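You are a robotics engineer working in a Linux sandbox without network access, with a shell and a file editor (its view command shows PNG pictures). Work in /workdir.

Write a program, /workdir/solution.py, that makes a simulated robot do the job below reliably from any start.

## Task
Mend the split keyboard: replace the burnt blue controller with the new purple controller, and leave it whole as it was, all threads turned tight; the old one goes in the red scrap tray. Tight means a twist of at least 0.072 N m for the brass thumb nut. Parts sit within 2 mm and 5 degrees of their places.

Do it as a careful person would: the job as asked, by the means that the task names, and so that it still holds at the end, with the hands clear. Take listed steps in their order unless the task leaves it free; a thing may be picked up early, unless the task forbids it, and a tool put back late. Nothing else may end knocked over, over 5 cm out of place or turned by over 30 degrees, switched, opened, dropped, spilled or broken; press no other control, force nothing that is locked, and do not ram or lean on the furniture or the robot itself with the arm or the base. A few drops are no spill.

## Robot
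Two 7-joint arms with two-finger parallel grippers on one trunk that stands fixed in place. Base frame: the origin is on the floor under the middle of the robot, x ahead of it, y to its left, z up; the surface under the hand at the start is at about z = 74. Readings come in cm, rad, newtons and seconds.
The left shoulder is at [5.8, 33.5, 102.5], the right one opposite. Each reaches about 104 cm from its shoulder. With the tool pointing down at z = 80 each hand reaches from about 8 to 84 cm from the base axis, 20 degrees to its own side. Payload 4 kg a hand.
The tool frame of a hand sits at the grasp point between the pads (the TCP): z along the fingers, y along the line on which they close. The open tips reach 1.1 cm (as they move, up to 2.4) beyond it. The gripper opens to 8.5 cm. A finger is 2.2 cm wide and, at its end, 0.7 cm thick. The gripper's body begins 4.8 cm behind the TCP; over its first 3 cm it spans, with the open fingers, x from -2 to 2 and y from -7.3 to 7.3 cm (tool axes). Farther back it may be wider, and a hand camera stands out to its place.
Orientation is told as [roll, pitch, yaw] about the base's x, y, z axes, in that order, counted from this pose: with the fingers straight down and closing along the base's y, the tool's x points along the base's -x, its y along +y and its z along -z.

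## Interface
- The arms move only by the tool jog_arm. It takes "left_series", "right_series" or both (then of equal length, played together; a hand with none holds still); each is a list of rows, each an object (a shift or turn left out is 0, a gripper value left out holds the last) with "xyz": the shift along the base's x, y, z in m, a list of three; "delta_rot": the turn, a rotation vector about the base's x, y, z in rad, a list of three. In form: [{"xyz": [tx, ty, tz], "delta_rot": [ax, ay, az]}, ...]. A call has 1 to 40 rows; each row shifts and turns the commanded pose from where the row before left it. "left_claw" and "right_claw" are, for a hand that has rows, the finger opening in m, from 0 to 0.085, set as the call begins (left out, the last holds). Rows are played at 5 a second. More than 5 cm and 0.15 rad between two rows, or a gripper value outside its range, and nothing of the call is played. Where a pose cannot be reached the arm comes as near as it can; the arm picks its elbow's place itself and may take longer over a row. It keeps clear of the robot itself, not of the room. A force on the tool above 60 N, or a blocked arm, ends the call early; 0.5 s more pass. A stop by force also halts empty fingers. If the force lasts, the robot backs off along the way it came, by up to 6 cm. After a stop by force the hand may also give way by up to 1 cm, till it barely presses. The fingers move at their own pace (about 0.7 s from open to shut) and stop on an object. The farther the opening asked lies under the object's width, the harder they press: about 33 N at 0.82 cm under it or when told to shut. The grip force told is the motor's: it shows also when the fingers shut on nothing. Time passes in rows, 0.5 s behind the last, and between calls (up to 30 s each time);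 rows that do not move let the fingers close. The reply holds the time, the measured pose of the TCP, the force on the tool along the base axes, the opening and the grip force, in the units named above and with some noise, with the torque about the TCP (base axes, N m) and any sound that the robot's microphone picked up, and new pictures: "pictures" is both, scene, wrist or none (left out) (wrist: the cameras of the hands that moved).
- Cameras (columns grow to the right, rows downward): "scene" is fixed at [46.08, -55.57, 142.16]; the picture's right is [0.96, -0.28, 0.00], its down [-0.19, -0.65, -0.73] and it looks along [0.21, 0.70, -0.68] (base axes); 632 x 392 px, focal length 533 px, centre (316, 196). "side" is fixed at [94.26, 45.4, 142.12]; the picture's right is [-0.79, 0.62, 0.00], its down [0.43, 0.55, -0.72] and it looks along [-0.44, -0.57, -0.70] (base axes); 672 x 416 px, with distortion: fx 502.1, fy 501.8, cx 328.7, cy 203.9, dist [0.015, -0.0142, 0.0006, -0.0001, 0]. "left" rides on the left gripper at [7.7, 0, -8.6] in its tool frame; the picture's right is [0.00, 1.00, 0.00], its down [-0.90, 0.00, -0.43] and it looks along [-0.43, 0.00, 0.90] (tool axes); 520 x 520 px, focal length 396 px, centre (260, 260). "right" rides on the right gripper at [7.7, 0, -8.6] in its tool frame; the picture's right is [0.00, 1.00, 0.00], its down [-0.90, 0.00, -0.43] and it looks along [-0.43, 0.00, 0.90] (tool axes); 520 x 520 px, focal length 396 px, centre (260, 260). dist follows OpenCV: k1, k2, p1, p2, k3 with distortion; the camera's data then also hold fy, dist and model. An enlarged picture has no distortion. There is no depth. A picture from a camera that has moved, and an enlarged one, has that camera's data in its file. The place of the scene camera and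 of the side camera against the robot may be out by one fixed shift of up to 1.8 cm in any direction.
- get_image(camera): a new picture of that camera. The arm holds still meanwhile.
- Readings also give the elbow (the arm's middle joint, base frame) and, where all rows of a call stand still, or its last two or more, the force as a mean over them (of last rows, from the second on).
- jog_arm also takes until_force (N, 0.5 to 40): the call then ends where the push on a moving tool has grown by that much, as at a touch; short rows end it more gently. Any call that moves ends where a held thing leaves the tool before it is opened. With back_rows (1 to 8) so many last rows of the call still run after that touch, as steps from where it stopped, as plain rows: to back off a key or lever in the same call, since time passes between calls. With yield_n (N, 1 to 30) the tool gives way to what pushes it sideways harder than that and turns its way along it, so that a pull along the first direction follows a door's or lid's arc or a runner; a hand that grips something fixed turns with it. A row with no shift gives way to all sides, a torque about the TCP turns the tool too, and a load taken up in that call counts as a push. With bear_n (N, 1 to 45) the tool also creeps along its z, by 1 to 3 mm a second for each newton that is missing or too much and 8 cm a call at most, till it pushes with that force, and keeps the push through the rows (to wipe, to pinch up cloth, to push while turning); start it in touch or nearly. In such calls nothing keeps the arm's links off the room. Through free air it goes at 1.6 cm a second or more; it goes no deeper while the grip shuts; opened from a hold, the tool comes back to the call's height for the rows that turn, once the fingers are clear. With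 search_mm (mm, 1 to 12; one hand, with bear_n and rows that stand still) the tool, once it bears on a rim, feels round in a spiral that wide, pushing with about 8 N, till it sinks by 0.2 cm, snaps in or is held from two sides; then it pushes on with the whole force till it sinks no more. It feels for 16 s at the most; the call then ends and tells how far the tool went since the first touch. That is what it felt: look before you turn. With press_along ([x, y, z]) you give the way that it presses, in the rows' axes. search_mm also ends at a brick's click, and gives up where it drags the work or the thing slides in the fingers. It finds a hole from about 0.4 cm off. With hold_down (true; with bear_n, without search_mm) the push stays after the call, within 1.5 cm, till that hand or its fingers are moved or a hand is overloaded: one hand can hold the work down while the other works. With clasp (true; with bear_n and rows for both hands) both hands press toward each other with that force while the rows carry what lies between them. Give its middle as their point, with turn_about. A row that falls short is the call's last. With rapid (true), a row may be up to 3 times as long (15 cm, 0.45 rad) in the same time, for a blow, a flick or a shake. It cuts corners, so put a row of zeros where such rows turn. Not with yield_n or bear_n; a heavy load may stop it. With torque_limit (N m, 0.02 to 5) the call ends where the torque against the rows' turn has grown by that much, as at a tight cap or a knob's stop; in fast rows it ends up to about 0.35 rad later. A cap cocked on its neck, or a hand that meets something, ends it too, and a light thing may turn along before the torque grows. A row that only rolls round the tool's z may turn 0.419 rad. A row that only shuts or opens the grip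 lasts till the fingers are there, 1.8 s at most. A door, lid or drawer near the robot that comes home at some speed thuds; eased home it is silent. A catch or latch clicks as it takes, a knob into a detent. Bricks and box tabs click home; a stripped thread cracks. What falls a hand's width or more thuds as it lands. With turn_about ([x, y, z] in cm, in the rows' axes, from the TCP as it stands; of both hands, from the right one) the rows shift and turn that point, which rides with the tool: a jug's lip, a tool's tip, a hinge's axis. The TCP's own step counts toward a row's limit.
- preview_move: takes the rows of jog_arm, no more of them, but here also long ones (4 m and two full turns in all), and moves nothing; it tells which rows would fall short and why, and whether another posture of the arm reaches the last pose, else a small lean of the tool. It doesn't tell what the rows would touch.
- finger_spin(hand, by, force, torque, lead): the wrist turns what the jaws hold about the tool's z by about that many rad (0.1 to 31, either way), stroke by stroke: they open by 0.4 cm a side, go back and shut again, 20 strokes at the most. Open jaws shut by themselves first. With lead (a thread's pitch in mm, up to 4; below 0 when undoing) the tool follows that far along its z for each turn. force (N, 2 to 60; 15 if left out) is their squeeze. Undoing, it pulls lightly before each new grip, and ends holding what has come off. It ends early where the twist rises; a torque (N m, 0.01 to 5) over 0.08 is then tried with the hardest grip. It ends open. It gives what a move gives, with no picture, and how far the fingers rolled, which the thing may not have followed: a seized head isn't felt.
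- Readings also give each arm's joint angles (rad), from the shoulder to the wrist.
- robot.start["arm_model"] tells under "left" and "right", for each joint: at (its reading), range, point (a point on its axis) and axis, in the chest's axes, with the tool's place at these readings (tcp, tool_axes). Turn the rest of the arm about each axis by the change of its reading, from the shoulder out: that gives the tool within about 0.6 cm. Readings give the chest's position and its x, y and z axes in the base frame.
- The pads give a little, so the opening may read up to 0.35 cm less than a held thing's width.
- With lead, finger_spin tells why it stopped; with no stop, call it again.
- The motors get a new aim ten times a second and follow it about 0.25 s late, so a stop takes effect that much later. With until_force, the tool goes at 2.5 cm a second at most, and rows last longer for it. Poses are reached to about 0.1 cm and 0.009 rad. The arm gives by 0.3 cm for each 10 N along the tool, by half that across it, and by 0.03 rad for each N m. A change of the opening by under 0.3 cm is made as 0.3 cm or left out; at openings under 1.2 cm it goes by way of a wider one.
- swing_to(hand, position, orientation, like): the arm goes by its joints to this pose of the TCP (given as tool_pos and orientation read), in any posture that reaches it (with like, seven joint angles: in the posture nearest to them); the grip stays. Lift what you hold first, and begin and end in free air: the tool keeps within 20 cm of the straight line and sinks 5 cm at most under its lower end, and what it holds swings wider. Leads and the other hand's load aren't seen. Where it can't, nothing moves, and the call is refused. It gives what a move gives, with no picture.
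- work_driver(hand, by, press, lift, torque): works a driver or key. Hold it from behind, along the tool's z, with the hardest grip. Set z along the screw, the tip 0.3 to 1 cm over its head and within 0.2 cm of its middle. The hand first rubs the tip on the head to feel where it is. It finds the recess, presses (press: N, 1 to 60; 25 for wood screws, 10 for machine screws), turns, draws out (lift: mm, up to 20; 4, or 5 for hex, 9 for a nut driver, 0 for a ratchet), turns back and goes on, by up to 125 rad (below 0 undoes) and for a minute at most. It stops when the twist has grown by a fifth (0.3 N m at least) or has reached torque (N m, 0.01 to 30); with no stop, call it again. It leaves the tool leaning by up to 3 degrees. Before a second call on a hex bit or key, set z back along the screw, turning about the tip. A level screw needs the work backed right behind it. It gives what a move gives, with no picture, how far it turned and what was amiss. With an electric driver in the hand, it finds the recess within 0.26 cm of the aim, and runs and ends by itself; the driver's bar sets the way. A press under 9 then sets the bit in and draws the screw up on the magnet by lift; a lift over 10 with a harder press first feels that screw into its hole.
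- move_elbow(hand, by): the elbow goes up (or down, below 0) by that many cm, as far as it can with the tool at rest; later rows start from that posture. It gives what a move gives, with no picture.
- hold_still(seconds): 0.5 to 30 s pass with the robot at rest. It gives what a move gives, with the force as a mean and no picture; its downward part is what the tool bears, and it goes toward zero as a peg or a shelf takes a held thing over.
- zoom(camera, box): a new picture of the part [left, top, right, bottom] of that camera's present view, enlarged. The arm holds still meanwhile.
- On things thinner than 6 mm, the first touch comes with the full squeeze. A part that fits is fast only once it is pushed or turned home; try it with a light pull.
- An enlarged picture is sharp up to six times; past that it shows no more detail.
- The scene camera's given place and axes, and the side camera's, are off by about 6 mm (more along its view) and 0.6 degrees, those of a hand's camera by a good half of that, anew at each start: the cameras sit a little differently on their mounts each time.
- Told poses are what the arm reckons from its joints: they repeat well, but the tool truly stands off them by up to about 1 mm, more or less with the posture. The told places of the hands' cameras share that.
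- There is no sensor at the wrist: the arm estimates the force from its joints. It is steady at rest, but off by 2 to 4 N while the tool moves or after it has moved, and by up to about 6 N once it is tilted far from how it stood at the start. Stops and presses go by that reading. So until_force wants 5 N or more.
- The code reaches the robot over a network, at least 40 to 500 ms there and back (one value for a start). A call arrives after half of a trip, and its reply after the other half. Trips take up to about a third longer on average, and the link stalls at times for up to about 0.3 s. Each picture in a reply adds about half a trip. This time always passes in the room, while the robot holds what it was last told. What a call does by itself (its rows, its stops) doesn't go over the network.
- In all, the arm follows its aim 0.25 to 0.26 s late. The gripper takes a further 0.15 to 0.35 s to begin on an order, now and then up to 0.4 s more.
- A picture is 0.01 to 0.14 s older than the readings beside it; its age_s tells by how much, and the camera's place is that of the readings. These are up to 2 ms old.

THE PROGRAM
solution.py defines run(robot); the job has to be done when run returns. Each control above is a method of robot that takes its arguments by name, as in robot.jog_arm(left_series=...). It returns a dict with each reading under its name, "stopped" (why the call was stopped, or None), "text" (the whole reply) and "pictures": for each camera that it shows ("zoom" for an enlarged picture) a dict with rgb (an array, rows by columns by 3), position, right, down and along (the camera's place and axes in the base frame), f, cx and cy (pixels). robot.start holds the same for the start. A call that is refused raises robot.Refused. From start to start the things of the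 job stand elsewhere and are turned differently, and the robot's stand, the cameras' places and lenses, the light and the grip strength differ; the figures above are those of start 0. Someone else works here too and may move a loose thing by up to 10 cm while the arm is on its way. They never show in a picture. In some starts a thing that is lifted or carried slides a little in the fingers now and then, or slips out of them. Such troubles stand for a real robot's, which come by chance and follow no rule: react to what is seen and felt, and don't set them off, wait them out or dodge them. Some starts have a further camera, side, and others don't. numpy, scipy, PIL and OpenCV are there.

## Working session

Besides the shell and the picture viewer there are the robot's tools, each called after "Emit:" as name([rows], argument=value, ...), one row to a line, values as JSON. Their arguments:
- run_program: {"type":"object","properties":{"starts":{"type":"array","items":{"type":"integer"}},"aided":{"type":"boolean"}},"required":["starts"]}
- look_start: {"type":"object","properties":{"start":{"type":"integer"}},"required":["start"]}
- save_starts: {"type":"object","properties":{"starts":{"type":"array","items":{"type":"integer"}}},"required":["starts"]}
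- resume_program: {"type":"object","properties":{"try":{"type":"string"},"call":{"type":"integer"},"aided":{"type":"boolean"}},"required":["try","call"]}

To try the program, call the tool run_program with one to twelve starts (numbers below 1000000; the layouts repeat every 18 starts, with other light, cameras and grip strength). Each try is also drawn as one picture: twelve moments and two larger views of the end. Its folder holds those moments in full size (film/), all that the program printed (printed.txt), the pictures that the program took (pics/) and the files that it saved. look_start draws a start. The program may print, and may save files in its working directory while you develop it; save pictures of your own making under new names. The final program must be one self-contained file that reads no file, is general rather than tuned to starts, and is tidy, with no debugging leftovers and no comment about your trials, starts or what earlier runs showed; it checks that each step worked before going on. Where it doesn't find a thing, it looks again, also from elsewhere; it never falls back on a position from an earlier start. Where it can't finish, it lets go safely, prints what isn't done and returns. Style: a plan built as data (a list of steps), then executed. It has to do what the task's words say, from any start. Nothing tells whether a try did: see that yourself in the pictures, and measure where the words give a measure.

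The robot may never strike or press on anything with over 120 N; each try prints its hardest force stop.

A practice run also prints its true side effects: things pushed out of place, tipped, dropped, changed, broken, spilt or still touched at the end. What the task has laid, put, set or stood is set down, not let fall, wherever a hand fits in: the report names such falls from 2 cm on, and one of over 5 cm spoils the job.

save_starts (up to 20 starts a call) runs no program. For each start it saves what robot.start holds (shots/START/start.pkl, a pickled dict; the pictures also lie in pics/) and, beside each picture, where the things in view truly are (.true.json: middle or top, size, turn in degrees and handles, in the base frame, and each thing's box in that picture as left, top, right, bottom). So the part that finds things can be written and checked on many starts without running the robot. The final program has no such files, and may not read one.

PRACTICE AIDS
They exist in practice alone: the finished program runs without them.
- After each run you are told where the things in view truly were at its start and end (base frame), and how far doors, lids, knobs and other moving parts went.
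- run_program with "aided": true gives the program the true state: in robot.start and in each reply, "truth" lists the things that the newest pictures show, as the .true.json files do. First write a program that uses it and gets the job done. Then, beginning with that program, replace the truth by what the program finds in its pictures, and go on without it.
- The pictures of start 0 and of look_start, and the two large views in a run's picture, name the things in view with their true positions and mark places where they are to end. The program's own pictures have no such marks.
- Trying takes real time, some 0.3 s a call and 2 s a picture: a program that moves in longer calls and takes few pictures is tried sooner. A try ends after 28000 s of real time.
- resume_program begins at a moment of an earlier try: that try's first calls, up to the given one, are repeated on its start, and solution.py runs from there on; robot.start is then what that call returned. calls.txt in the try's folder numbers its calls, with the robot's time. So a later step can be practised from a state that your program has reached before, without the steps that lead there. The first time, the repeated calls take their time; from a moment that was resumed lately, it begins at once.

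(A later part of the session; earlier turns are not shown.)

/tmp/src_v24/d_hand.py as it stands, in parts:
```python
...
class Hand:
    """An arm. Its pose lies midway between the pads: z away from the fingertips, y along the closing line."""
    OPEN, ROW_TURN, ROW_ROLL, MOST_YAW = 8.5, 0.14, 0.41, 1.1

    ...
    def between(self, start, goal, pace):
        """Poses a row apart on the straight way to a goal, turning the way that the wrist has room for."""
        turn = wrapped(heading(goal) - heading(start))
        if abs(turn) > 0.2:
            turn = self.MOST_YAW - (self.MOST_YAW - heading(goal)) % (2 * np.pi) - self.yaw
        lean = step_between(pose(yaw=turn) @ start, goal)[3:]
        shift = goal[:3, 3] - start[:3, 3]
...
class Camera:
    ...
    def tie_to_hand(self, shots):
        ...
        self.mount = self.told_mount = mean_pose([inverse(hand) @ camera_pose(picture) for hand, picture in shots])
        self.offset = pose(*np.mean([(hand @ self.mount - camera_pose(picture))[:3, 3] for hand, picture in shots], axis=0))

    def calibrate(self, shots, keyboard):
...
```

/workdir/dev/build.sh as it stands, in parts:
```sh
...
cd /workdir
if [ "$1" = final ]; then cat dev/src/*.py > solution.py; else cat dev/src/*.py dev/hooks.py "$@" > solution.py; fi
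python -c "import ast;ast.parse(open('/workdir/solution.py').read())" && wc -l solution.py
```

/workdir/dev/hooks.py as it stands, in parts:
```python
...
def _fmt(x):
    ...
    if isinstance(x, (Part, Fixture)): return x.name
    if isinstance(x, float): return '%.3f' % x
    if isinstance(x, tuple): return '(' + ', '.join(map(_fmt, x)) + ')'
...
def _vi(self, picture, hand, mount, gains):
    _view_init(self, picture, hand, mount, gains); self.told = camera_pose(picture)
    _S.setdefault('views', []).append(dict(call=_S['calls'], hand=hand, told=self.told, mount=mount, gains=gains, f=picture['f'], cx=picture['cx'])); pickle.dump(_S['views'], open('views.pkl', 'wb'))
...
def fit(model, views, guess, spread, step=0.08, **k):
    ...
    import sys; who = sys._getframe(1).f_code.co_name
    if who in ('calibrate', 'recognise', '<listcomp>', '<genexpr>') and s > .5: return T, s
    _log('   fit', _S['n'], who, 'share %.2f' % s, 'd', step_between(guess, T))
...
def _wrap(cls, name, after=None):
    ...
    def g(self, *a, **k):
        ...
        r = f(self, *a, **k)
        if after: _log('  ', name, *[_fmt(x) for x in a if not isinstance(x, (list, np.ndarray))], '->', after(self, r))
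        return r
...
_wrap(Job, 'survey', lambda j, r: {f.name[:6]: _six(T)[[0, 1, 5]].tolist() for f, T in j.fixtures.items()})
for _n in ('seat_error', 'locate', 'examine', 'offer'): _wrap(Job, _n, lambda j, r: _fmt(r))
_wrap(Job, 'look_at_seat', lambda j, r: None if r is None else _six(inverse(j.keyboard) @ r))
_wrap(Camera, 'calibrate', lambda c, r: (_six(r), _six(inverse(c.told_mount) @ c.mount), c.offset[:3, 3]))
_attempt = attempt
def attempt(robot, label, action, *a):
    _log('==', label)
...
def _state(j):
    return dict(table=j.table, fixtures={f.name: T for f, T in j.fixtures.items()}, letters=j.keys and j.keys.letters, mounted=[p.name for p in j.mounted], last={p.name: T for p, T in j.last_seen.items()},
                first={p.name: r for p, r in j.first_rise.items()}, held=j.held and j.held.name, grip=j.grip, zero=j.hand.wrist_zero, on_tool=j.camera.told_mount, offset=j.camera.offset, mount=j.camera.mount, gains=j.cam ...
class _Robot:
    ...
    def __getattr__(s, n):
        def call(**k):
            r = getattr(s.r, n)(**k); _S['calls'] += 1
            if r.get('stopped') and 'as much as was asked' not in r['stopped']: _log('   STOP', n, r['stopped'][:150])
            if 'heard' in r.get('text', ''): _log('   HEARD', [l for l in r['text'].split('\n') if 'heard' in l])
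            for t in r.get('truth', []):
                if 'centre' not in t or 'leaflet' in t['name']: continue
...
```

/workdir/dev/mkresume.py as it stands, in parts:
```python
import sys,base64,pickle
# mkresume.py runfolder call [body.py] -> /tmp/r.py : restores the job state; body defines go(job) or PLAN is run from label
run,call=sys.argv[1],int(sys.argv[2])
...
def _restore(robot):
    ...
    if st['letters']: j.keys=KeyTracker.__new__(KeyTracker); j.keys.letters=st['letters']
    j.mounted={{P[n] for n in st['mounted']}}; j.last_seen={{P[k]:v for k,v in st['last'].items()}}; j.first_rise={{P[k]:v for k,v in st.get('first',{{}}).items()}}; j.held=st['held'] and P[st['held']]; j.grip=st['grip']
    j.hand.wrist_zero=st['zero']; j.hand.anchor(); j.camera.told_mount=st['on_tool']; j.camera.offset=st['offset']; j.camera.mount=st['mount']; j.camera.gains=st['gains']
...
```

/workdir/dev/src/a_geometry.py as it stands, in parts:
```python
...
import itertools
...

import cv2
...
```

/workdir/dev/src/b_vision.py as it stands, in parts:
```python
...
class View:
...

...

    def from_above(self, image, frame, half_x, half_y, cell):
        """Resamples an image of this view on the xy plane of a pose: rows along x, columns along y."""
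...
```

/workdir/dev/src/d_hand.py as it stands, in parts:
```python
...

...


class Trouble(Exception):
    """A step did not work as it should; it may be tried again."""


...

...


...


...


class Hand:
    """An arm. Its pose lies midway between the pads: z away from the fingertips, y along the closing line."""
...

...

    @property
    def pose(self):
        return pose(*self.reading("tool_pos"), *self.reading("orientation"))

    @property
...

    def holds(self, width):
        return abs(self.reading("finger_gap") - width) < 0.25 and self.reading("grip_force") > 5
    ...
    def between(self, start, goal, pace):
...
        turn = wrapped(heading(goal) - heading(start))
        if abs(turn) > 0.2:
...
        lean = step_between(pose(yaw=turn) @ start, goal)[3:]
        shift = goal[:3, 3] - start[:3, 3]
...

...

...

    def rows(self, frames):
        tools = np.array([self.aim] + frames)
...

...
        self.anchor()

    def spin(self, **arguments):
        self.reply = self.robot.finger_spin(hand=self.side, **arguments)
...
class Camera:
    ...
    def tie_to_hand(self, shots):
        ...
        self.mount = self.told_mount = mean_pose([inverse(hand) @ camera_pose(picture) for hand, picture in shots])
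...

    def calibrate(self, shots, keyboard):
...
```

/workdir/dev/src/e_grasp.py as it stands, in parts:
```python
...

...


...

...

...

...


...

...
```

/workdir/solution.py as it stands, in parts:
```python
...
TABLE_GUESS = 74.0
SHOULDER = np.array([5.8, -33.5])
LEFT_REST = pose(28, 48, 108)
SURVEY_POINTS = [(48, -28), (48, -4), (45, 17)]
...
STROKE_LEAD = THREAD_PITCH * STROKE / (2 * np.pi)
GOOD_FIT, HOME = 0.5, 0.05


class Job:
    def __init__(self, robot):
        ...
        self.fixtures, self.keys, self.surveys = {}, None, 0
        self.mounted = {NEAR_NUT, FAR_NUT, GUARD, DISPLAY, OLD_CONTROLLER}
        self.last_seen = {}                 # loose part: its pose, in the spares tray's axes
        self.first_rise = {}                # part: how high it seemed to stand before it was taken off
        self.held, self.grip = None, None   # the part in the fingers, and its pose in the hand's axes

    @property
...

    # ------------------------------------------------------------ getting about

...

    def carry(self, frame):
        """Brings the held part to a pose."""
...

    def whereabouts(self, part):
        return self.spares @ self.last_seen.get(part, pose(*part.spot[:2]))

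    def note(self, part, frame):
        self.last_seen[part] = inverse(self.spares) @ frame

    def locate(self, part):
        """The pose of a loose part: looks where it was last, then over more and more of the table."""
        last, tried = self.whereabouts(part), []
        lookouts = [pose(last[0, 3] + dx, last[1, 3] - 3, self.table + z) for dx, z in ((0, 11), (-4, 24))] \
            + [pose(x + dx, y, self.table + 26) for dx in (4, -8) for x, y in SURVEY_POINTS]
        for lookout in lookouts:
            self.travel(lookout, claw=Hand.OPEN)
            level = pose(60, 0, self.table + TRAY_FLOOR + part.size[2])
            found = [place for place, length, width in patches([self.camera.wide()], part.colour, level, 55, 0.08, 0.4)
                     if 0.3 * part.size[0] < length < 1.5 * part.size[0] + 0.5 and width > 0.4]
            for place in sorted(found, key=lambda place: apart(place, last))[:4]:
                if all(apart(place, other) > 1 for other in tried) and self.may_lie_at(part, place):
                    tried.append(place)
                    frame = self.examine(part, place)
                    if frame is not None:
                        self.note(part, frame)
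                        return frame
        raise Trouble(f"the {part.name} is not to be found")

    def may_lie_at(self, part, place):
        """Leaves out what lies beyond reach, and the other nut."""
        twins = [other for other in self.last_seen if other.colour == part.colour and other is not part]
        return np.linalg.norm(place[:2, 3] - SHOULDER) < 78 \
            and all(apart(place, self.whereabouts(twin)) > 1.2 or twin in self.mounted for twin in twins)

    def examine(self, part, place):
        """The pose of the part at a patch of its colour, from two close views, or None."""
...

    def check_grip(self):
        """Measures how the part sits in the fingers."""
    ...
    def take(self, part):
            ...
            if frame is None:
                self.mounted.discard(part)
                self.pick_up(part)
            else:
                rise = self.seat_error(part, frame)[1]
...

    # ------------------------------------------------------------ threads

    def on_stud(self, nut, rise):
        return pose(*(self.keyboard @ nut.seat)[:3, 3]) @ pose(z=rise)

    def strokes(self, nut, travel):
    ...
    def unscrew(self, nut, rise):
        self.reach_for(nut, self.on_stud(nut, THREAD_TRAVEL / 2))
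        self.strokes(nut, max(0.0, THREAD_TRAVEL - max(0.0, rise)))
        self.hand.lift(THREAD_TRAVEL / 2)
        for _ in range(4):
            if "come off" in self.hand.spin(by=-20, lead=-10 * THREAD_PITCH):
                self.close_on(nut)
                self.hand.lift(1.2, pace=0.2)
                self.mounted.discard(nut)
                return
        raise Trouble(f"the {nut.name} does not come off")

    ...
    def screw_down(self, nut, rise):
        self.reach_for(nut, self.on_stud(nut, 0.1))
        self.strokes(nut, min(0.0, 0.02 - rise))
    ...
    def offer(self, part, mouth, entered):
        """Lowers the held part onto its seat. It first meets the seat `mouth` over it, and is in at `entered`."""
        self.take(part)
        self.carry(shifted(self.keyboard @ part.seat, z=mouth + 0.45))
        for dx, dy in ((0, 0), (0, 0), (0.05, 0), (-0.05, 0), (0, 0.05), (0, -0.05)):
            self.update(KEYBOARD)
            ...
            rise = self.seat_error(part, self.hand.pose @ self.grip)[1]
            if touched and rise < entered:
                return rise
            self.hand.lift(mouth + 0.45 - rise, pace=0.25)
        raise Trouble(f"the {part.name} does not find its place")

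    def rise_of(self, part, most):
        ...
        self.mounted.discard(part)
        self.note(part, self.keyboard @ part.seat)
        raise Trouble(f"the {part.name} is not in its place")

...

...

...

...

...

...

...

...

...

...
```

```bash
cd /workdir && cat > /tmp/e1.py <<'EOF'
exec(open('/workdir/dev/ed.py').read())
sub(H,[
('''

class Trouble(Exception):''','''
SHOULDER, UPRIGHT_REACH = pose(5.8, -33.5), 67.0


class Trouble(Exception):'''),
('''class Hand:
''','''def bearing(frame):
    """The direction of a place, seen from the right shoulder."""
    x, y = (frame - SHOULDER)[:2, 3]
    return float(np.arctan2(y, x))


def facing(frame):
    """An easy pose for the hand at a place: in line with the arm, and leaning back if the place is far."""
    lean = np.clip((apart(frame, SHOULDER) - UPRIGHT_REACH) / 30, 0, 0.7)
    return pose(*frame[:3, 3], pitch=-lean, yaw=bearing(frame))


def wound(frame):
    """A hand pose's yaw, counted the way that the wrist has room for."""
    most = bearing(frame) + 0.7
    return most - (most - heading(frame)) % (2 * np.pi)


class Hand:
'''),
('OPEN, ROW_TURN, ROW_ROLL, MOST_YAW = 8.5, 0.14, 0.41, 1.1','OPEN, ROW_TURN, ROW_ROLL = 8.5, 0.14, 0.41'),
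('''    def holds(self, width):''','''    @property
    def flipped(self):
        return self.reading("joint angles")[5] < 0

    def holds(self, width):'''),
('''        """Poses a row apart on the straight way to a goal, turning the way that the wrist has room for."""
        turn = wrapped(heading(goal) - heading(start))
        if abs(turn) > 0.2:
            turn = self.MOST_YAW - (self.MOST_YAW - heading(goal)) % (2 * np.pi) - self.yaw
''','''        """Poses a row apart on the straight way to a goal."""
        turn = wrapped(heading(goal) - heading(start))
        if abs(turn) > 0.2:
            turn = wound(goal) - self.yaw
'''),
('''    def rows(self, frames):''','''    def route(self, goal, pace):
        """Poses a row apart to a goal. A long turn is made upright, as the wrist might else flip over."""
        stops = [self.aim, goal]
        if abs(wound(goal) - self.yaw) > 1.2 and max(map(tilt, stops)) > 0.5:
            place = pose(*goal[:3, 3], yaw=bearing(goal)) @ pose(min(0.0, UPRIGHT_REACH - apart(goal, SHOULDER)))
            stops[1:1] = [pose(*place[:3, 3], yaw=heading(stop)) for stop in stops]
        return [frame for start, end in zip(stops, stops[1:]) for frame in self.between(start, end, pace)]

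    def can_reach(self, goal):
        frames = self.route(shifted(goal, z=5), pace=4.0)[::-3][::-1] + [goal]
        return "every row is in reach" in self.robot.preview_move(**{f"{self.side}_series": self.rows(frames)})["text"]

    def rows(self, frames):'''),
('''    def spin(self, **arguments):''','''    def swing_home(self):
        """Goes back to the pose and the posture of the start."""
        position, orientation, like = (list(self.robot.start[f"{self.side}_{name}"])
                                       for name in ("tool_pos", "orientation", "joint angles"))
        self.reply = self.robot.swing_to(hand=self.side, position=position, orientation=orientation, like=like)
        self.anchor()

    def spin(self, **arguments):'''),
('''        self.offset = pose(*np.mean([(hand @ self.mount - camera_pose(picture))[:3, 3] for hand, picture in shots], axis=0))
''','''        misses = [(hand @ self.mount - camera_pose(picture))[:3, 3] for hand, picture in shots]
        self.offset = pose(*np.mean(misses, axis=0))
'''),
])
sub(V,[('''    def from_above(self, image''','''    def paint_out(self, points):
        cv2.fillConvexPoly(self.rgb, cv2.convexHull(np.int32(self.project(points))), (128, 128, 128))

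    def from_above(self, image''')])
open('/workdir/dev/src/e_grasp.py','w').write('''# ---------------------------------------------------------------- room for the hand, and grasps

PAD_HALF, FULL_BITE, LEAST_BITE = 1.1, 0.45, 0.15
PLAY_AND_MARGIN = {1.15: 0.3, 0.7: 0.1}     # how much wider than a part the fingers open: the room kept round them
LEANS = np.radians([0, 15, -15, 30, -30, 45, -45, 55, -55])
SHIFTS = (0, 0.33, -0.33, 0.67, -0.67, 1, -1)


class Relief:
    """A map of how high things stand, each widened by a margin."""
    CELL, CORNER, SHAPE = 0.1, (10.0, -80.0), (1100, 1600)

    def __init__(self, places, floor, margin):
        self.heights = np.full(self.SHAPE, floor, np.float32)
        solids = [carry_points(frame, points) for thing, frame in places.items() for points, _ in thing.solids]
        for points in sorted(solids, key=lambda points: points[:, 2].max()):
            border, top = cv2.convexHull(self.cells(points)[:, ::-1].copy()), max(floor, points[:, 2].max())
            cv2.fillConvexPoly(self.heights, border, top)
            cv2.polylines(self.heights, [border], True, top, int(round(2 * margin / self.CELL)))

    def cells(self, points):
        return np.int32(np.clip((points[..., :2] - self.CORNER) / self.CELL, 0, np.subtract(self.SHAPE, 1)))

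    def clearance(self, frame, points):
        """How far points that ride with a pose could sink before one of them touches."""
        points = carry_points(frame, points)
        cells = self.cells(points)
        return np.min(points[..., 2] - self.heights[cells[..., 0], cells[..., 1]], axis=-1)


@functools.lru_cache(maxsize=None)
def hand_points(narrowest, widest):
    """Points that span the hand and its camera, with the fingers anywhere between two openings."""
    tip = -fingertip_reach(narrowest)
    finger = points_of([block(-PAD_HALF, PAD_HALF, narrowest / 2, widest / 2 + thickness, tip + low, tip + high,
                              pitch=pitch) for thickness, low, high, pitch in
                        ((0.7, 0, 1.8, 0.4), (1.5, 1.8, 3.5, 0.6), (3.05, 3.5, 7.2, 1.0))])
    body = [block(-2, 2, -7.3, 7.3, 4.8, 7.8, pitch=1.5), block(-9.2, -4, -2, 2, 8.6, 12, pitch=1.5)]
    wrist = [drum(0, 0, 5.3, z, z + 2) for z in range(8, 28, 4)]
    return np.vstack([finger, finger * [1, -1, 1], points_of(body + wrist)])


@dataclass(frozen=True, eq=False)
class Grasp:
    part: Part
    frame: np.ndarray       # the part's pose
    hand: np.ndarray        # the hand's pose on it
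    span: float             # how far apart the fingers stand on the part
    play: float = max(PLAY_AND_MARGIN)
    usual: bool = True      # whether it is the grasp that the part is mounted with

    @property
    def grip(self):
        return inverse(self.hand) @ self.frame

    def bite(self):
        """How far the pads reach over the part's sides."""
        x, y = np.multiply(self.part.size[:2], 0 if self.part.round else 0.5)
        body = carry_points(self.grip, block(-x, x, -y, y, -self.part.size[2], 0, pitch=0.2)[0])
        return np.max(np.minimum(body[:, 2] + fingertip_reach(self.span), PAD_HALF - np.abs(body[:, 0])))

    def raised_over(self, relief):
        """The same grasp, as much higher as the hand has to be to touch nothing else."""
        lift = max(0.0, -relief.clearance(self.hand, hand_points(self.span, self.span + self.play)))
        return replace(self, hand=shifted(self.hand, z=lift), usual=self.usual and lift < 0.15)

    def risk(self):
        """Grows with a small bite, little room, and an awkward attitude of the hand."""
        easy = facing(self.hand)
        lean = step_between(easy, self.hand @ pose(yaw=-heading(inverse(easy) @ self.hand)))[3:5]
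        return (5 * max(0.0, FULL_BITE - self.bite()) + 0.6 * (max(PLAY_AND_MARGIN) - self.play)
                + 0.2 * (self.span > self.part.width) + 0.4 * np.linalg.norm(lean) + max(0.0, lean[1])
                + 0.03 * abs(wound(self.hand) - bearing(self.hand) + 0.5))

    def detour(self):
        """The cost of setting the part down again for the usual grasp; grows with its tilt and fall then."""
        hand = pose(pitch=righting_pitch(self.grip))
        part_foot = carry_points(hand @ self.grip, points_of(self.part.solids))[:, 2].min()
        finger_foot = carry_points(hand, hand_points(self.span, self.span))[:, 2].min()
        return 0.0 if self.usual else 1 + left_to_chance(hand @ self.grip, part_foot - finger_foot)


def usual_grasp(part, frame):
    x, depth = part.grip_at
    return Grasp(part, frame, frame @ pose(x, 0, fingertip_reach(part.width) - depth), part.width)


def righting_pitch(grip):
    """The hand's pitch that stands a held part up, as far as the hand can lean over a table."""
    pitch = np.arctan2(-grip[0, 2], grip[2, 2])
    return float(np.clip(pitch, -0.87, 1.12)) if abs(pitch) > 0.2 else 0.0


def left_to_chance(frame, fall):
    return max(0.0, tilt(frame) - 0.2) + 0.6 * max(0.0, fall)


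def grasps_by_attitude(part, frame):
    """For each attitude of the hand, the ways to take a part: along its side, with more or less play."""
    count, (x, depth) = max(4, part.symmetry), part.grip_at
    for index in range(count):
        axes, as_before = frame @ pose(yaw=2 * np.pi * index / count), index * part.symmetry % count == 0
        side, span = part.size[1::-1] if index % 2 else part.size[:2]
        level = np.arctan2(axes[2, 0], axes[2, 2])
        stand = axes @ part.middle @ pose(x * as_before, pitch=level)
        back = pose(z=fingertip_reach(span) - depth + part.size[2] / 2)
        for lean in {-level, *LEANS}:
            hands = {shift: stand @ pose(shift * max(0.9, 0.35 * side), pitch=lean) @ back for shift in SHIFTS}
            if abs(axes[2, 1]) < 0.7 and tilt(hands[0]) < 1.0:
                yield [Grasp(part, axes if as_before else frame, hand, span, play,
                             usual=as_before and lean == -level and not shift)
                       for shift, hand in hands.items() for play in PLAY_AND_MARGIN if span + play <= Hand.OPEN]


def best_grasps(part, frame, reliefs, cost):
    """The best grasp for each attitude of the hand, the cheapest first. `reliefs` holds one for each play."""
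    found = []
    for grasps in grasps_by_attitude(part, frame):
        raised = [grasp.raised_over(reliefs[grasp.play]) for grasp in grasps]
        found += sorted((grasp for grasp in raised if grasp.bite() > LEAST_BITE), key=cost)[:1]
    return sorted(found, key=cost)


''')
sub(G,[('import itertools\nfrom dataclasses import dataclass\n','import functools\nimport itertools\nfrom dataclasses import dataclass, replace\n')])
EOF
python /tmp/e1.py && tail -c 200 dev/src/d_hand.py | cat -A | tail -5
```

```text
            raise Trouble("the views of the thumb nuts disagree")$
        self.mount = self.told_mount @ steps_to_poses(best[:6])$
        return keyboard @ pose(*best[6:8], yaw=best[8])$
$
$
```

```bash
cd /workdir && cat > /tmp/e2.py <<'EOF'
exec(open('/workdir/dev/ed.py').read())
sub(J,[
('SHOULDER = np.array([5.8, -33.5])\n',''),
('GOOD_FIT, HOME = 0.5, 0.05\n','HOME, HEADROOM, CLIMB = 0.05, 0.9, 1.5\nPARTS = (NEAR_NUT, FAR_NUT, GUARD, DISPLAY, OLD_CONTROLLER, NEW_CONTROLLER)\n'),
('''        self.mounted = {NEAR_NUT, FAR_NUT, GUARD, DISPLAY, OLD_CONTROLLER}
        self.last_seen = {}                 # loose part: its pose, in the spares tray's axes
        self.first_rise = {}                # part: how high it seemed to stand before it was taken off
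        self.held, self.grip = None, None   # the part in the fingers, and its pose in the hand's axes
''','''        self.loose = {NEW_CONTROLLER: NEW_CONTROLLER.spot}  # part off its seat: its pose in the spares tray's axes
        self.first_rise = {}                # part: how high it seemed to stand before it was taken off
        self.misses = []                    # hand poses at which the fingers got nothing
        self.held = self.grip = self.span = None    # the part in the fingers, its pose in the hand, their gap
'''),
])
cut(J,'    # ------------------------------------------------------------ getting about','    def carry(self','''    def whereabouts(self, part):
        return self.spares @ self.loose[part] if part in self.loose else self.keyboard @ part.seat

    def note(self, part, frame):
        self.loose[part] = inverse(self.spares) @ frame

    # ------------------------------------------------------------ getting about

    def relief(self, margin, without, floor=0.0):
        parts = {part: self.whereabouts(part) for part in PARTS if self.fixtures and part is not without}
        return Relief({**self.fixtures, **parts}, self.table + floor, margin)

    def extent(self):
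        """Points that span the hand, and its load if it has one."""
        if not self.held:
            return hand_points(0, Hand.OPEN)
        return np.vstack([hand_points(self.span, self.span + 1.1), carry_points(self.grip, points_of(self.held.solids))])

    def travel(self, goal, claw=None):
        """Up, across and down to a hand pose. A load is carried no higher than it has to be."""
        hand, pace, floor = (self.hand, 2.0, 1.0) if self.held else (self.hand, 4.0, STUD_TOP)
        if hand.flipped and not self.held:
            hand.move(at_height(hand.aim, self.table + 22))
            hand.swing_home()
        way = np.array([hand.aim] + hand.route(goal, pace))
        lifts = np.maximum(0, HEADROOM - self.relief(1.8, self.held, floor).clearance(way, self.extent()))
        rows_away = np.abs(np.arange(len(way)) - np.arange(len(way))[:, None])
        way[:, 2, 3] = np.max(way[:, 2, 3] + lifts - CLIMB * np.maximum(rows_away - 1, 0), axis=1)
        hand.follow(hand.between(hand.aim, way[0], pace / 2) + [*way, way[-1]] + hand.between(way[-1], goal, pace / 2),
                    claw)

''')
cut(J,'    def whereabouts(self, part):\n        return self.spares @ self.last_seen','    def check_grip','''    def without_twin(self, part, view):
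        """Paints the other nut out of a view, when a nut is looked for."""
        for twin in PARTS:
            if twin.colour == part.colour and twin is not part:
                view.paint_out(carry_points(self.whereabouts(twin), drum(0, 0, 1.0, -1.2, 0.1)[0]))
        return view

    def locate(self, part):
        """The pose of a loose part: looks where it was last, then over more and more of the table."""
        last, tried = at_height(self.whereabouts(part), self.table), []
        lookouts = [facing(last) @ pose(-3, 0, 22)] \\
            + [pose(x + dx, y, self.table + 26) for dx in (4, -8, 14) for x, y in SURVEY_POINTS]
        for lookout in lookouts:
            self.travel(lookout, claw=Hand.OPEN)
            if lookout is lookouts[0] and apart(last, self.spares) < 9:
                self.update(SPARES)
            view = self.without_twin(part, self.camera.wide())
            found = [place for place, length, width in patches([view], part.colour, shifted(last, z=1.2), 60, 0.08, 0.4)
                     if 0.3 * part.size[0] < length < 1.5 * part.size[0] + 0.5 and width > 0.15
                     and place[0, 3] < self.keyboard[0, 3] + 16 and all(apart(place, other) > 1.5 for other in tried)]
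            for place in sorted(found, key=lambda place: apart(place, last))[:3]:
                tried.append(place)
                frame = self.examine(part, place)
                if frame is not None:
                    self.note(part, frame)
                    return frame
        raise Trouble(f"the {part.name} is not to be found")

    def examine(self, part, place):
        """The pose of the part at a patch of its colour, from close views all round it, or None."""
        for turns in ((0, -2.1, -4.2), (-4.2, -2.1, 0)):
            silhouettes = []
            for turn in turns:
                self.travel(facing(place) @ pose(yaw=turn) @ pose(-2, 0, 8), claw=Hand.OPEN)
                view = self.without_twin(part, self.camera.close(place, part.size[0] / 2 + 2.5))
                silhouettes.append(Silhouette(view, part.colour, place))
            silhouettes = [silhouette for silhouette in silhouettes if silhouette.outline is not None]
            if len(silhouettes) < 2:
                return None
            guess, place = place, pose(*meeting_point([silhouette.line_of_sight() for silhouette in silhouettes]))
            if not -0.5 < place[2, 3] - self.table < 8:
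                return None
            if np.linalg.norm((place - guess)[:3, 3]) < 1.5:
                break
        return find_pose(part, silhouettes, place)

''')
cut(J,'    def check_grip','    # ------------------------------------------------------------ threads','''    def check_held(self):
        if not self.hand.holds(self.span):
            raise Trouble(f"the {self.held.name} is not in the fingers")

    def check_grip(self):
        """Measures how the part sits in the fingers."""
        self.check_held()
        part = self.held
        view = self.camera.close(self.hand.pose @ self.grip, part.size[0] / 2 + 0.8)
        spread = (0.55, 0.12, 0.4, 0.02, 0.2, 0 if part.round else 0.02)
        frame, share = fit(part.held_edges, [view], view.hand @ self.grip, spread)
        if share < GOOD_FIT:
            raise Trouble(f"the {part.name} does not show clearly in the fingers")
        self.grip = inverse(view.hand) @ frame

    # ------------------------------------------------------------ taking

    def reach_for(self, grasp):
        """Brings the open fingers down on both sides of a part, square to the line on which they close."""
        part, goal = grasp.part, grasp.hand
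        overlap = carry_points(grasp.frame, points_of(part.solids))[:, 2].max() \\
            - carry_points(goal, hand_points(grasp.span, grasp.span))[:, 2].min()
        upward = [0, 0, 1] - goal[2, 1] * goal[:3, 1]
        hover = shifted(goal, *upward / upward[2] * max(1.2, overlap + 0.25))
        self.travel(shifted(hover, z=0.8), claw=grasp.span + grasp.play)
        if part in self.loose and grasp.usual and tilt(grasp.frame) < 0.1 \\
                and self.sight(part, grasp.frame, (0.2, 0.2, 0.1, 0.02, 0.05, 0.05)) is None:
            raise Trouble(f"the {part.name} is no longer where it was")
        self.hand.settle(hover)
        if self.hand.push(goal, force=9, pace=0.25) and self.hand.pose[2, 3] > goal[2, 3] + 0.15:
            raise Trouble(f"something is in the way beside the {part.name}")

    def close_on(self, grasp):
        self.hand.set_claw(grasp.span - 0.85)
        if not self.hand.holds(grasp.span):
            raise Trouble(f"the fingers missed the {grasp.part.name}")
        self.held, self.grip, self.span = grasp.part, grasp.grip, grasp.span

    def take(self, part, any_grip=False):
        """Gets a part into the fingers. One that lies amiss is set down again till the usual grasp takes it."""
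        for _ in range(6):
            if self.held:
                self.stow()
            frame = None if part in self.loose else self.look_at_seat(part)
            if frame is None:
                self.note(part, self.whereabouts(part))
                frame = self.locate(part)
            sideways, rise, turn = self.seat_error(part, frame)
            if sideways < 0.2 and abs(rise) < 0.7 and turn < 0.12:
                self.loose.pop(part, None)
                rise -= self.first_rise.setdefault(part, rise)
                return self.unscrew(part, rise) if part.round else self.pull_off(part)
            if self.pick_up(part, frame, any_grip).usual or any_grip:
                return
        raise Trouble(f"the {part.name} does not come to lie right")

    def pick_up(self, part, frame, any_grip):
        def cost(grasp):
            failures = sum(np.linalg.norm(step_between(miss, grasp.hand) * (1, 1, 1, 5, 5, 5)) < 1.2
                           for miss in self.misses)
            return grasp.risk() + 0.6 * failures + (0 if any_grip else grasp.detour())

        reliefs = {play: self.relief(margin, part) for play, margin in PLAY_AND_MARGIN.items()}
        for grasp in best_grasps(part, frame, reliefs, cost)[:30]:
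            if self.hand.can_reach(grasp.hand):
                self.misses.append(grasp.hand)
                self.reach_for(grasp)
                self.close_on(grasp)
                self.misses.pop()
                self.hand.lift(1.2, pace=0.3)
                return grasp
        raise Trouble(f"the fingers can't get at the {part.name}")

    def pull_off(self, part):
        grasp = usual_grasp(part, self.keyboard @ part.seat)
        self.reach_for(grasp)
        self.close_on(grasp)
        self.hand.lift(1.5, pace=0.1)
        self.note(part, self.hand.pose @ self.grip)

    # ------------------------------------------------------------ letting go

    def landing(self, place):
        """The hand pose, turned like `place`, in which the hand or its load first touches down there."""
        hand = place @ pose(*-(self.grip @ self.held.middle)[:3, 3])
        return shifted(hand, z=-self.relief(0.1, self.held).clearance(hand, self.extent()))

    def set_down(self, goal):
        """Lowers the held part toward a hand pose until something bears it, and lets it go."""
        self.travel(shifted(goal, z=0.5))
        self.check_held()
        if not self.hand.lower(1.4, pace=0.1):
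            raise Trouble(f"nothing bears the {self.held.name} there")
        self.let_go()

    def let_go(self):
        """Opens the fingers and draws them out."""
        part, self.held = self.held, None
        if part in self.loose:
            self.note(part, self.hand.pose @ self.grip)
        self.hand.set_claw(min(Hand.OPEN, self.span + 1.1))
        self.hand.move(self.hand.aim @ pose(z=2.0), pace=0.5)

    def stow(self):
        """Sets the held part down on its spot in the spares tray, as nearly upright as the hand can bring it."""
        part, pitch = self.held, righting_pitch(self.grip)
        self.travel(shifted(self.landing(self.spares @ part.spot), z=2.4))
        self.update(SPARES)
        spot, relief = self.spares @ part.spot, self.relief(0.0, part)
        yaw = bearing(spot) - np.pi * (pitch > 0) if pitch else heading(spot)

        def cost(hand):
            return left_to_chance(hand @ self.grip, relief.clearance(hand @ self.grip, points_of(part.solids)))

        self.set_down(min((self.landing(pose(*spot[:3, 3], pitch=pitch * share, yaw=yaw))
                           for share in np.linspace(1, 0.5, 8)), key=cost))

''')
sub(J,[
('''    def on_stud(self, nut, rise):
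        return pose(*(self.keyboard @ nut.seat)[:3, 3]) @ pose(z=rise)
''','''    def on_stud(self, nut, rise):
        return usual_grasp(nut, pose(*(self.keyboard @ nut.seat)[:3, 3]) @ pose(z=rise))
'''),
('''        self.reach_for(nut, self.on_stud(nut, THREAD_TRAVEL / 2))
''','''        """Runs a nut to the top of its thread and off. One that only catches there comes off by a light pull."""
        grasp = self.on_stud(nut, THREAD_TRAVEL / 2)
        self.reach_for(grasp)
'''),
('''            if "come off" in self.hand.spin(by=-20, lead=-10 * THREAD_PITCH):
                self.close_on(nut)
                self.hand.lift(1.2, pace=0.2)
                self.mounted.discard(nut)
                return
''','''            stop = self.hand.spin(by=-20, lead=-10 * THREAD_PITCH)
            if "come off" in stop or "too hard" in stop:
                self.close_on(grasp)
                if self.hand.push(shifted(self.hand.aim, z=1.2), force=9, pace=0.2):
                    break
                self.note(nut, self.hand.pose @ self.grip)
                return
'''),
('self.reach_for(nut, self.on_stud(nut, 0.1))','self.reach_for(self.on_stud(nut, 0.1))'),
('''        self.take(part)
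        self.carry(shifted(self.keyboard''','''        self.take(part)
        self.check_grip()
        self.carry(shifted(self.keyboard'''),
('''            if touched and rise < entered:
                return rise
''','''            if touched and rise < entered:
                del self.loose[part]
                return
'''),
('''        self.mounted.discard(part)
        self.note(part, self.keyboard @ part.seat)
''','''        self.note(part, self.keyboard @ part.seat)
'''),
('''        if part not in self.mounted:
            self.hand.snapped = False
            self.offer(part, mouth=0.35, entered=0.26)
            self.mounted.add(part)
''','''        if part in self.loose:
            self.hand.snapped = False
            self.offer(part, mouth=0.35, entered=0.26)
'''),
('''        if part not in self.mounted:
            self.offer(part, mouth=1.2, entered=0.2)
            self.mounted.add(part)
''','''        if part in self.loose:
            self.offer(part, mouth=1.2, entered=0.2)
'''),
('''        if nut not in self.mounted:
            self.offer(nut, mouth=0.9, entered=0.7)
            self.start_thread(nut)
            self.mounted.add(nut)
''','''        if nut in self.loose:
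            self.offer(nut, mouth=0.9, entered=0.7)
            self.start_thread(nut)
'''),
('''        if self.held and not hand.holds(self.held.width):
            self.note(self.held, hand.pose @ self.grip)
            self.held = None
        elif self.held in self.mounted:
            self.let_go()
''','''        if self.held and not hand.holds(self.span):
            if self.held in self.loose:
                self.note(self.held, hand.pose @ self.grip)
            self.held = None
        elif self.held and self.held not in self.loose:
            self.let_go()
'''),
('''            spot = self.spares @ pose(*self.held.spot[:2], self.held.spot[2] + self.held.size[2])
            self.carry(shifted(spot, z=2.6))
            self.set_down(spot)
''','''            self.stow()
'''),
('ATTEMPTS = 5','ATTEMPTS = 7'),
])
cut(J,'    def lay_aside','    def plug_in','''    def lay_aside(self, part):
        self.take(part)
        self.stow()
        self.travel(self.over(self.whereabouts(part), 8.5), claw=part.width + 2)
        frame = self.sight(part, upright(self.whereabouts(part)), (0.6, 0.4, 0.3, 0, 0, 0.1))
        self.note(part, self.locate(part) if frame is None else frame)

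    def discard(self, part):
        def landing():
            place = facing(self.fixtures[SCRAP])
            return self.landing(shifted(place, *-place[:2, 0]))

        def inside(frame):
            return np.all(np.abs((inverse(self.fixtures[SCRAP]) @ frame @ part.middle)[:3, 3]) < (3.2, 4.2, 1.9))

        if not self.held and part in self.loose and inside(self.locate(part)):
            return
        self.take(part, any_grip=True)
        self.travel(shifted(landing(), z=2.8))
        self.update(SCRAP)
        self.set_down(landing())
        if not inside(self.locate(part)):
            raise Trouble(f"the {part.name} does not lie in the scrap tray")

''')
s=open('/workdir/dev/'+J).read()
if not s.endswith('\n'): open('/workdir/dev/'+J,'a').write('\n')

sub('hooks.py',[
("for _n in ('seat_error', 'locate', 'examine', 'offer'): _wrap(Job, _n, lambda j, r: _fmt(r))",
 "for _n in ('seat_error', 'locate', 'examine', 'offer'): _wrap(Job, _n, lambda j, r: _fmt(r))\n"
 "_wrap(Hand, 'can_reach', lambda h, r: r); _wrap(Hand, 'swing_home', _hand)\n"
 "_wrap(Job, 'reach_for'); _wrap(Job, 'set_down'); _wrap(Job, 'let_go', lambda j, r: (_six(j.hand.pose), j.hand.reading('joint angles')))"),
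("    if isinstance(x, float):","    if isinstance(x, Grasp): return '%s hand %s grip %s span %.1f play %.2f usual %s bite %.2f risk %.2f detour %.2f' % (x.part.name, _six(x.hand).round(1), _six(x.grip).round(1), x.span, x.play, x.usual, x.bite(), x.risk(), x.detour())\n    if isinstance(x, float):"),
("for x in a if not isinstance(x, (list, np.ndarray))]","for x in a if not isinstance(x, (list, np.ndarray, Grasp))]"),
("mounted=[p.name for p in j.mounted], last={p.name: T for p, T in j.last_seen.items()},","loose={p.name: T for p, T in j.loose.items()}, span=j.span,"),
("_attempt = attempt\n","""_find_pose = find_pose
def find_pose(part, silhouettes, place):
    T = _find_pose(part, silhouettes, place); _S['n'] += 1
    t = [t for t in _S.get('now', []) if 'centre' in t and np.linalg.norm(place[:3, 3] - t['centre']) < 2 and t['name'].startswith(_KEY[part.name])]
    if t:
        t = min(t, key=lambda t: np.linalg.norm(place[:3, 3] - t['centre'])); zc = {'br': -0.55, 'gr': -0.15, 're': -0.27, 'pu': -0.245, 'bl': -0.245}[part.colour[:2]]
        e = None if T is None else (((T @ pose(z=zc))[:3, 3] - t['centre']).round(2), round(np.degrees(tilt(T))), round(np.degrees(wrapped(heading(T) - np.radians(90 + t['yaw'])))))
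        _log('   POSE', _S['n'], part.name, 'true', t['centre'], 'tilt', t['tilt'], 'err', e)
        if T is None or t['tilt'] > 3 or np.linalg.norm(e[0]) > 0.15 or e[1] > 3:
            pickle.dump(dict(part=part.name, truth=t, place=place, table=_S['job'].table, views=[s.view.args for s in silhouettes]), open('drop_%s_%03d.pkl' % (part.name.replace(' ', '_'), _S['n']), 'wb'))
    return T
_KEY = {'near thumb nut': 'brass', 'far thumb nut': 'brass', 'guard': 'green', 'display': 'red disp', 'burnt controller': 'burnt', 'new controller': 'new purple'}
_attempt = attempt
"""),
("self.told = camera_pose(picture)","self.told = camera_pose(picture); self.args = (picture, hand, mount, gains)"),
("            for t in r.get('truth', []):","            if r.get('truth'): _S['now'] = r['truth']\n            for t in r.get('truth', []):"),
("if who in ('calibrate', 'recognise', '<listcomp>', '<genexpr>') and s > .5: return T, s","if who in ('find_pose', '<listcomp>', '<genexpr>') or who in ('calibrate', 'recognise') and s > .5: return T, s"),
("_S['calls'] += 1","_S['calls'] += n != 'preview_move'"),
])
sub('mkresume.py',[("j.mounted={{P[n] for n in st['mounted']}}; j.last_seen={{P[k]:v for k,v in st['last'].items()}};","j.loose={{P[k]:v for k,v in st['loose'].items()}}; j.span=st['span'];")])
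EOF
python /tmp/e2.py && grep -n "mounted\|last_seen" dev/src/*.py; dev/build.sh; python -m pyflakes solution.py 2>/dev/null | head; head -5 runs/027_start35/calls.txt; grep -c preview runs/02[5-7]*/calls.txt
```

```text
dev/src/e_grasp.py:50:    usual: bool = True      # whether it is the grasp that the part is mounted with
1574 solution.py
1 2.6 s jog_arm
2 5.4 s jog_arm
3 5.8 s get_image
4 9.1 s jog_arm
5 9.6 s get_image
runs/025_start35/calls.txt:0
runs/026_start35/calls.txt:139
runs/027_start35/calls.txt:0
```

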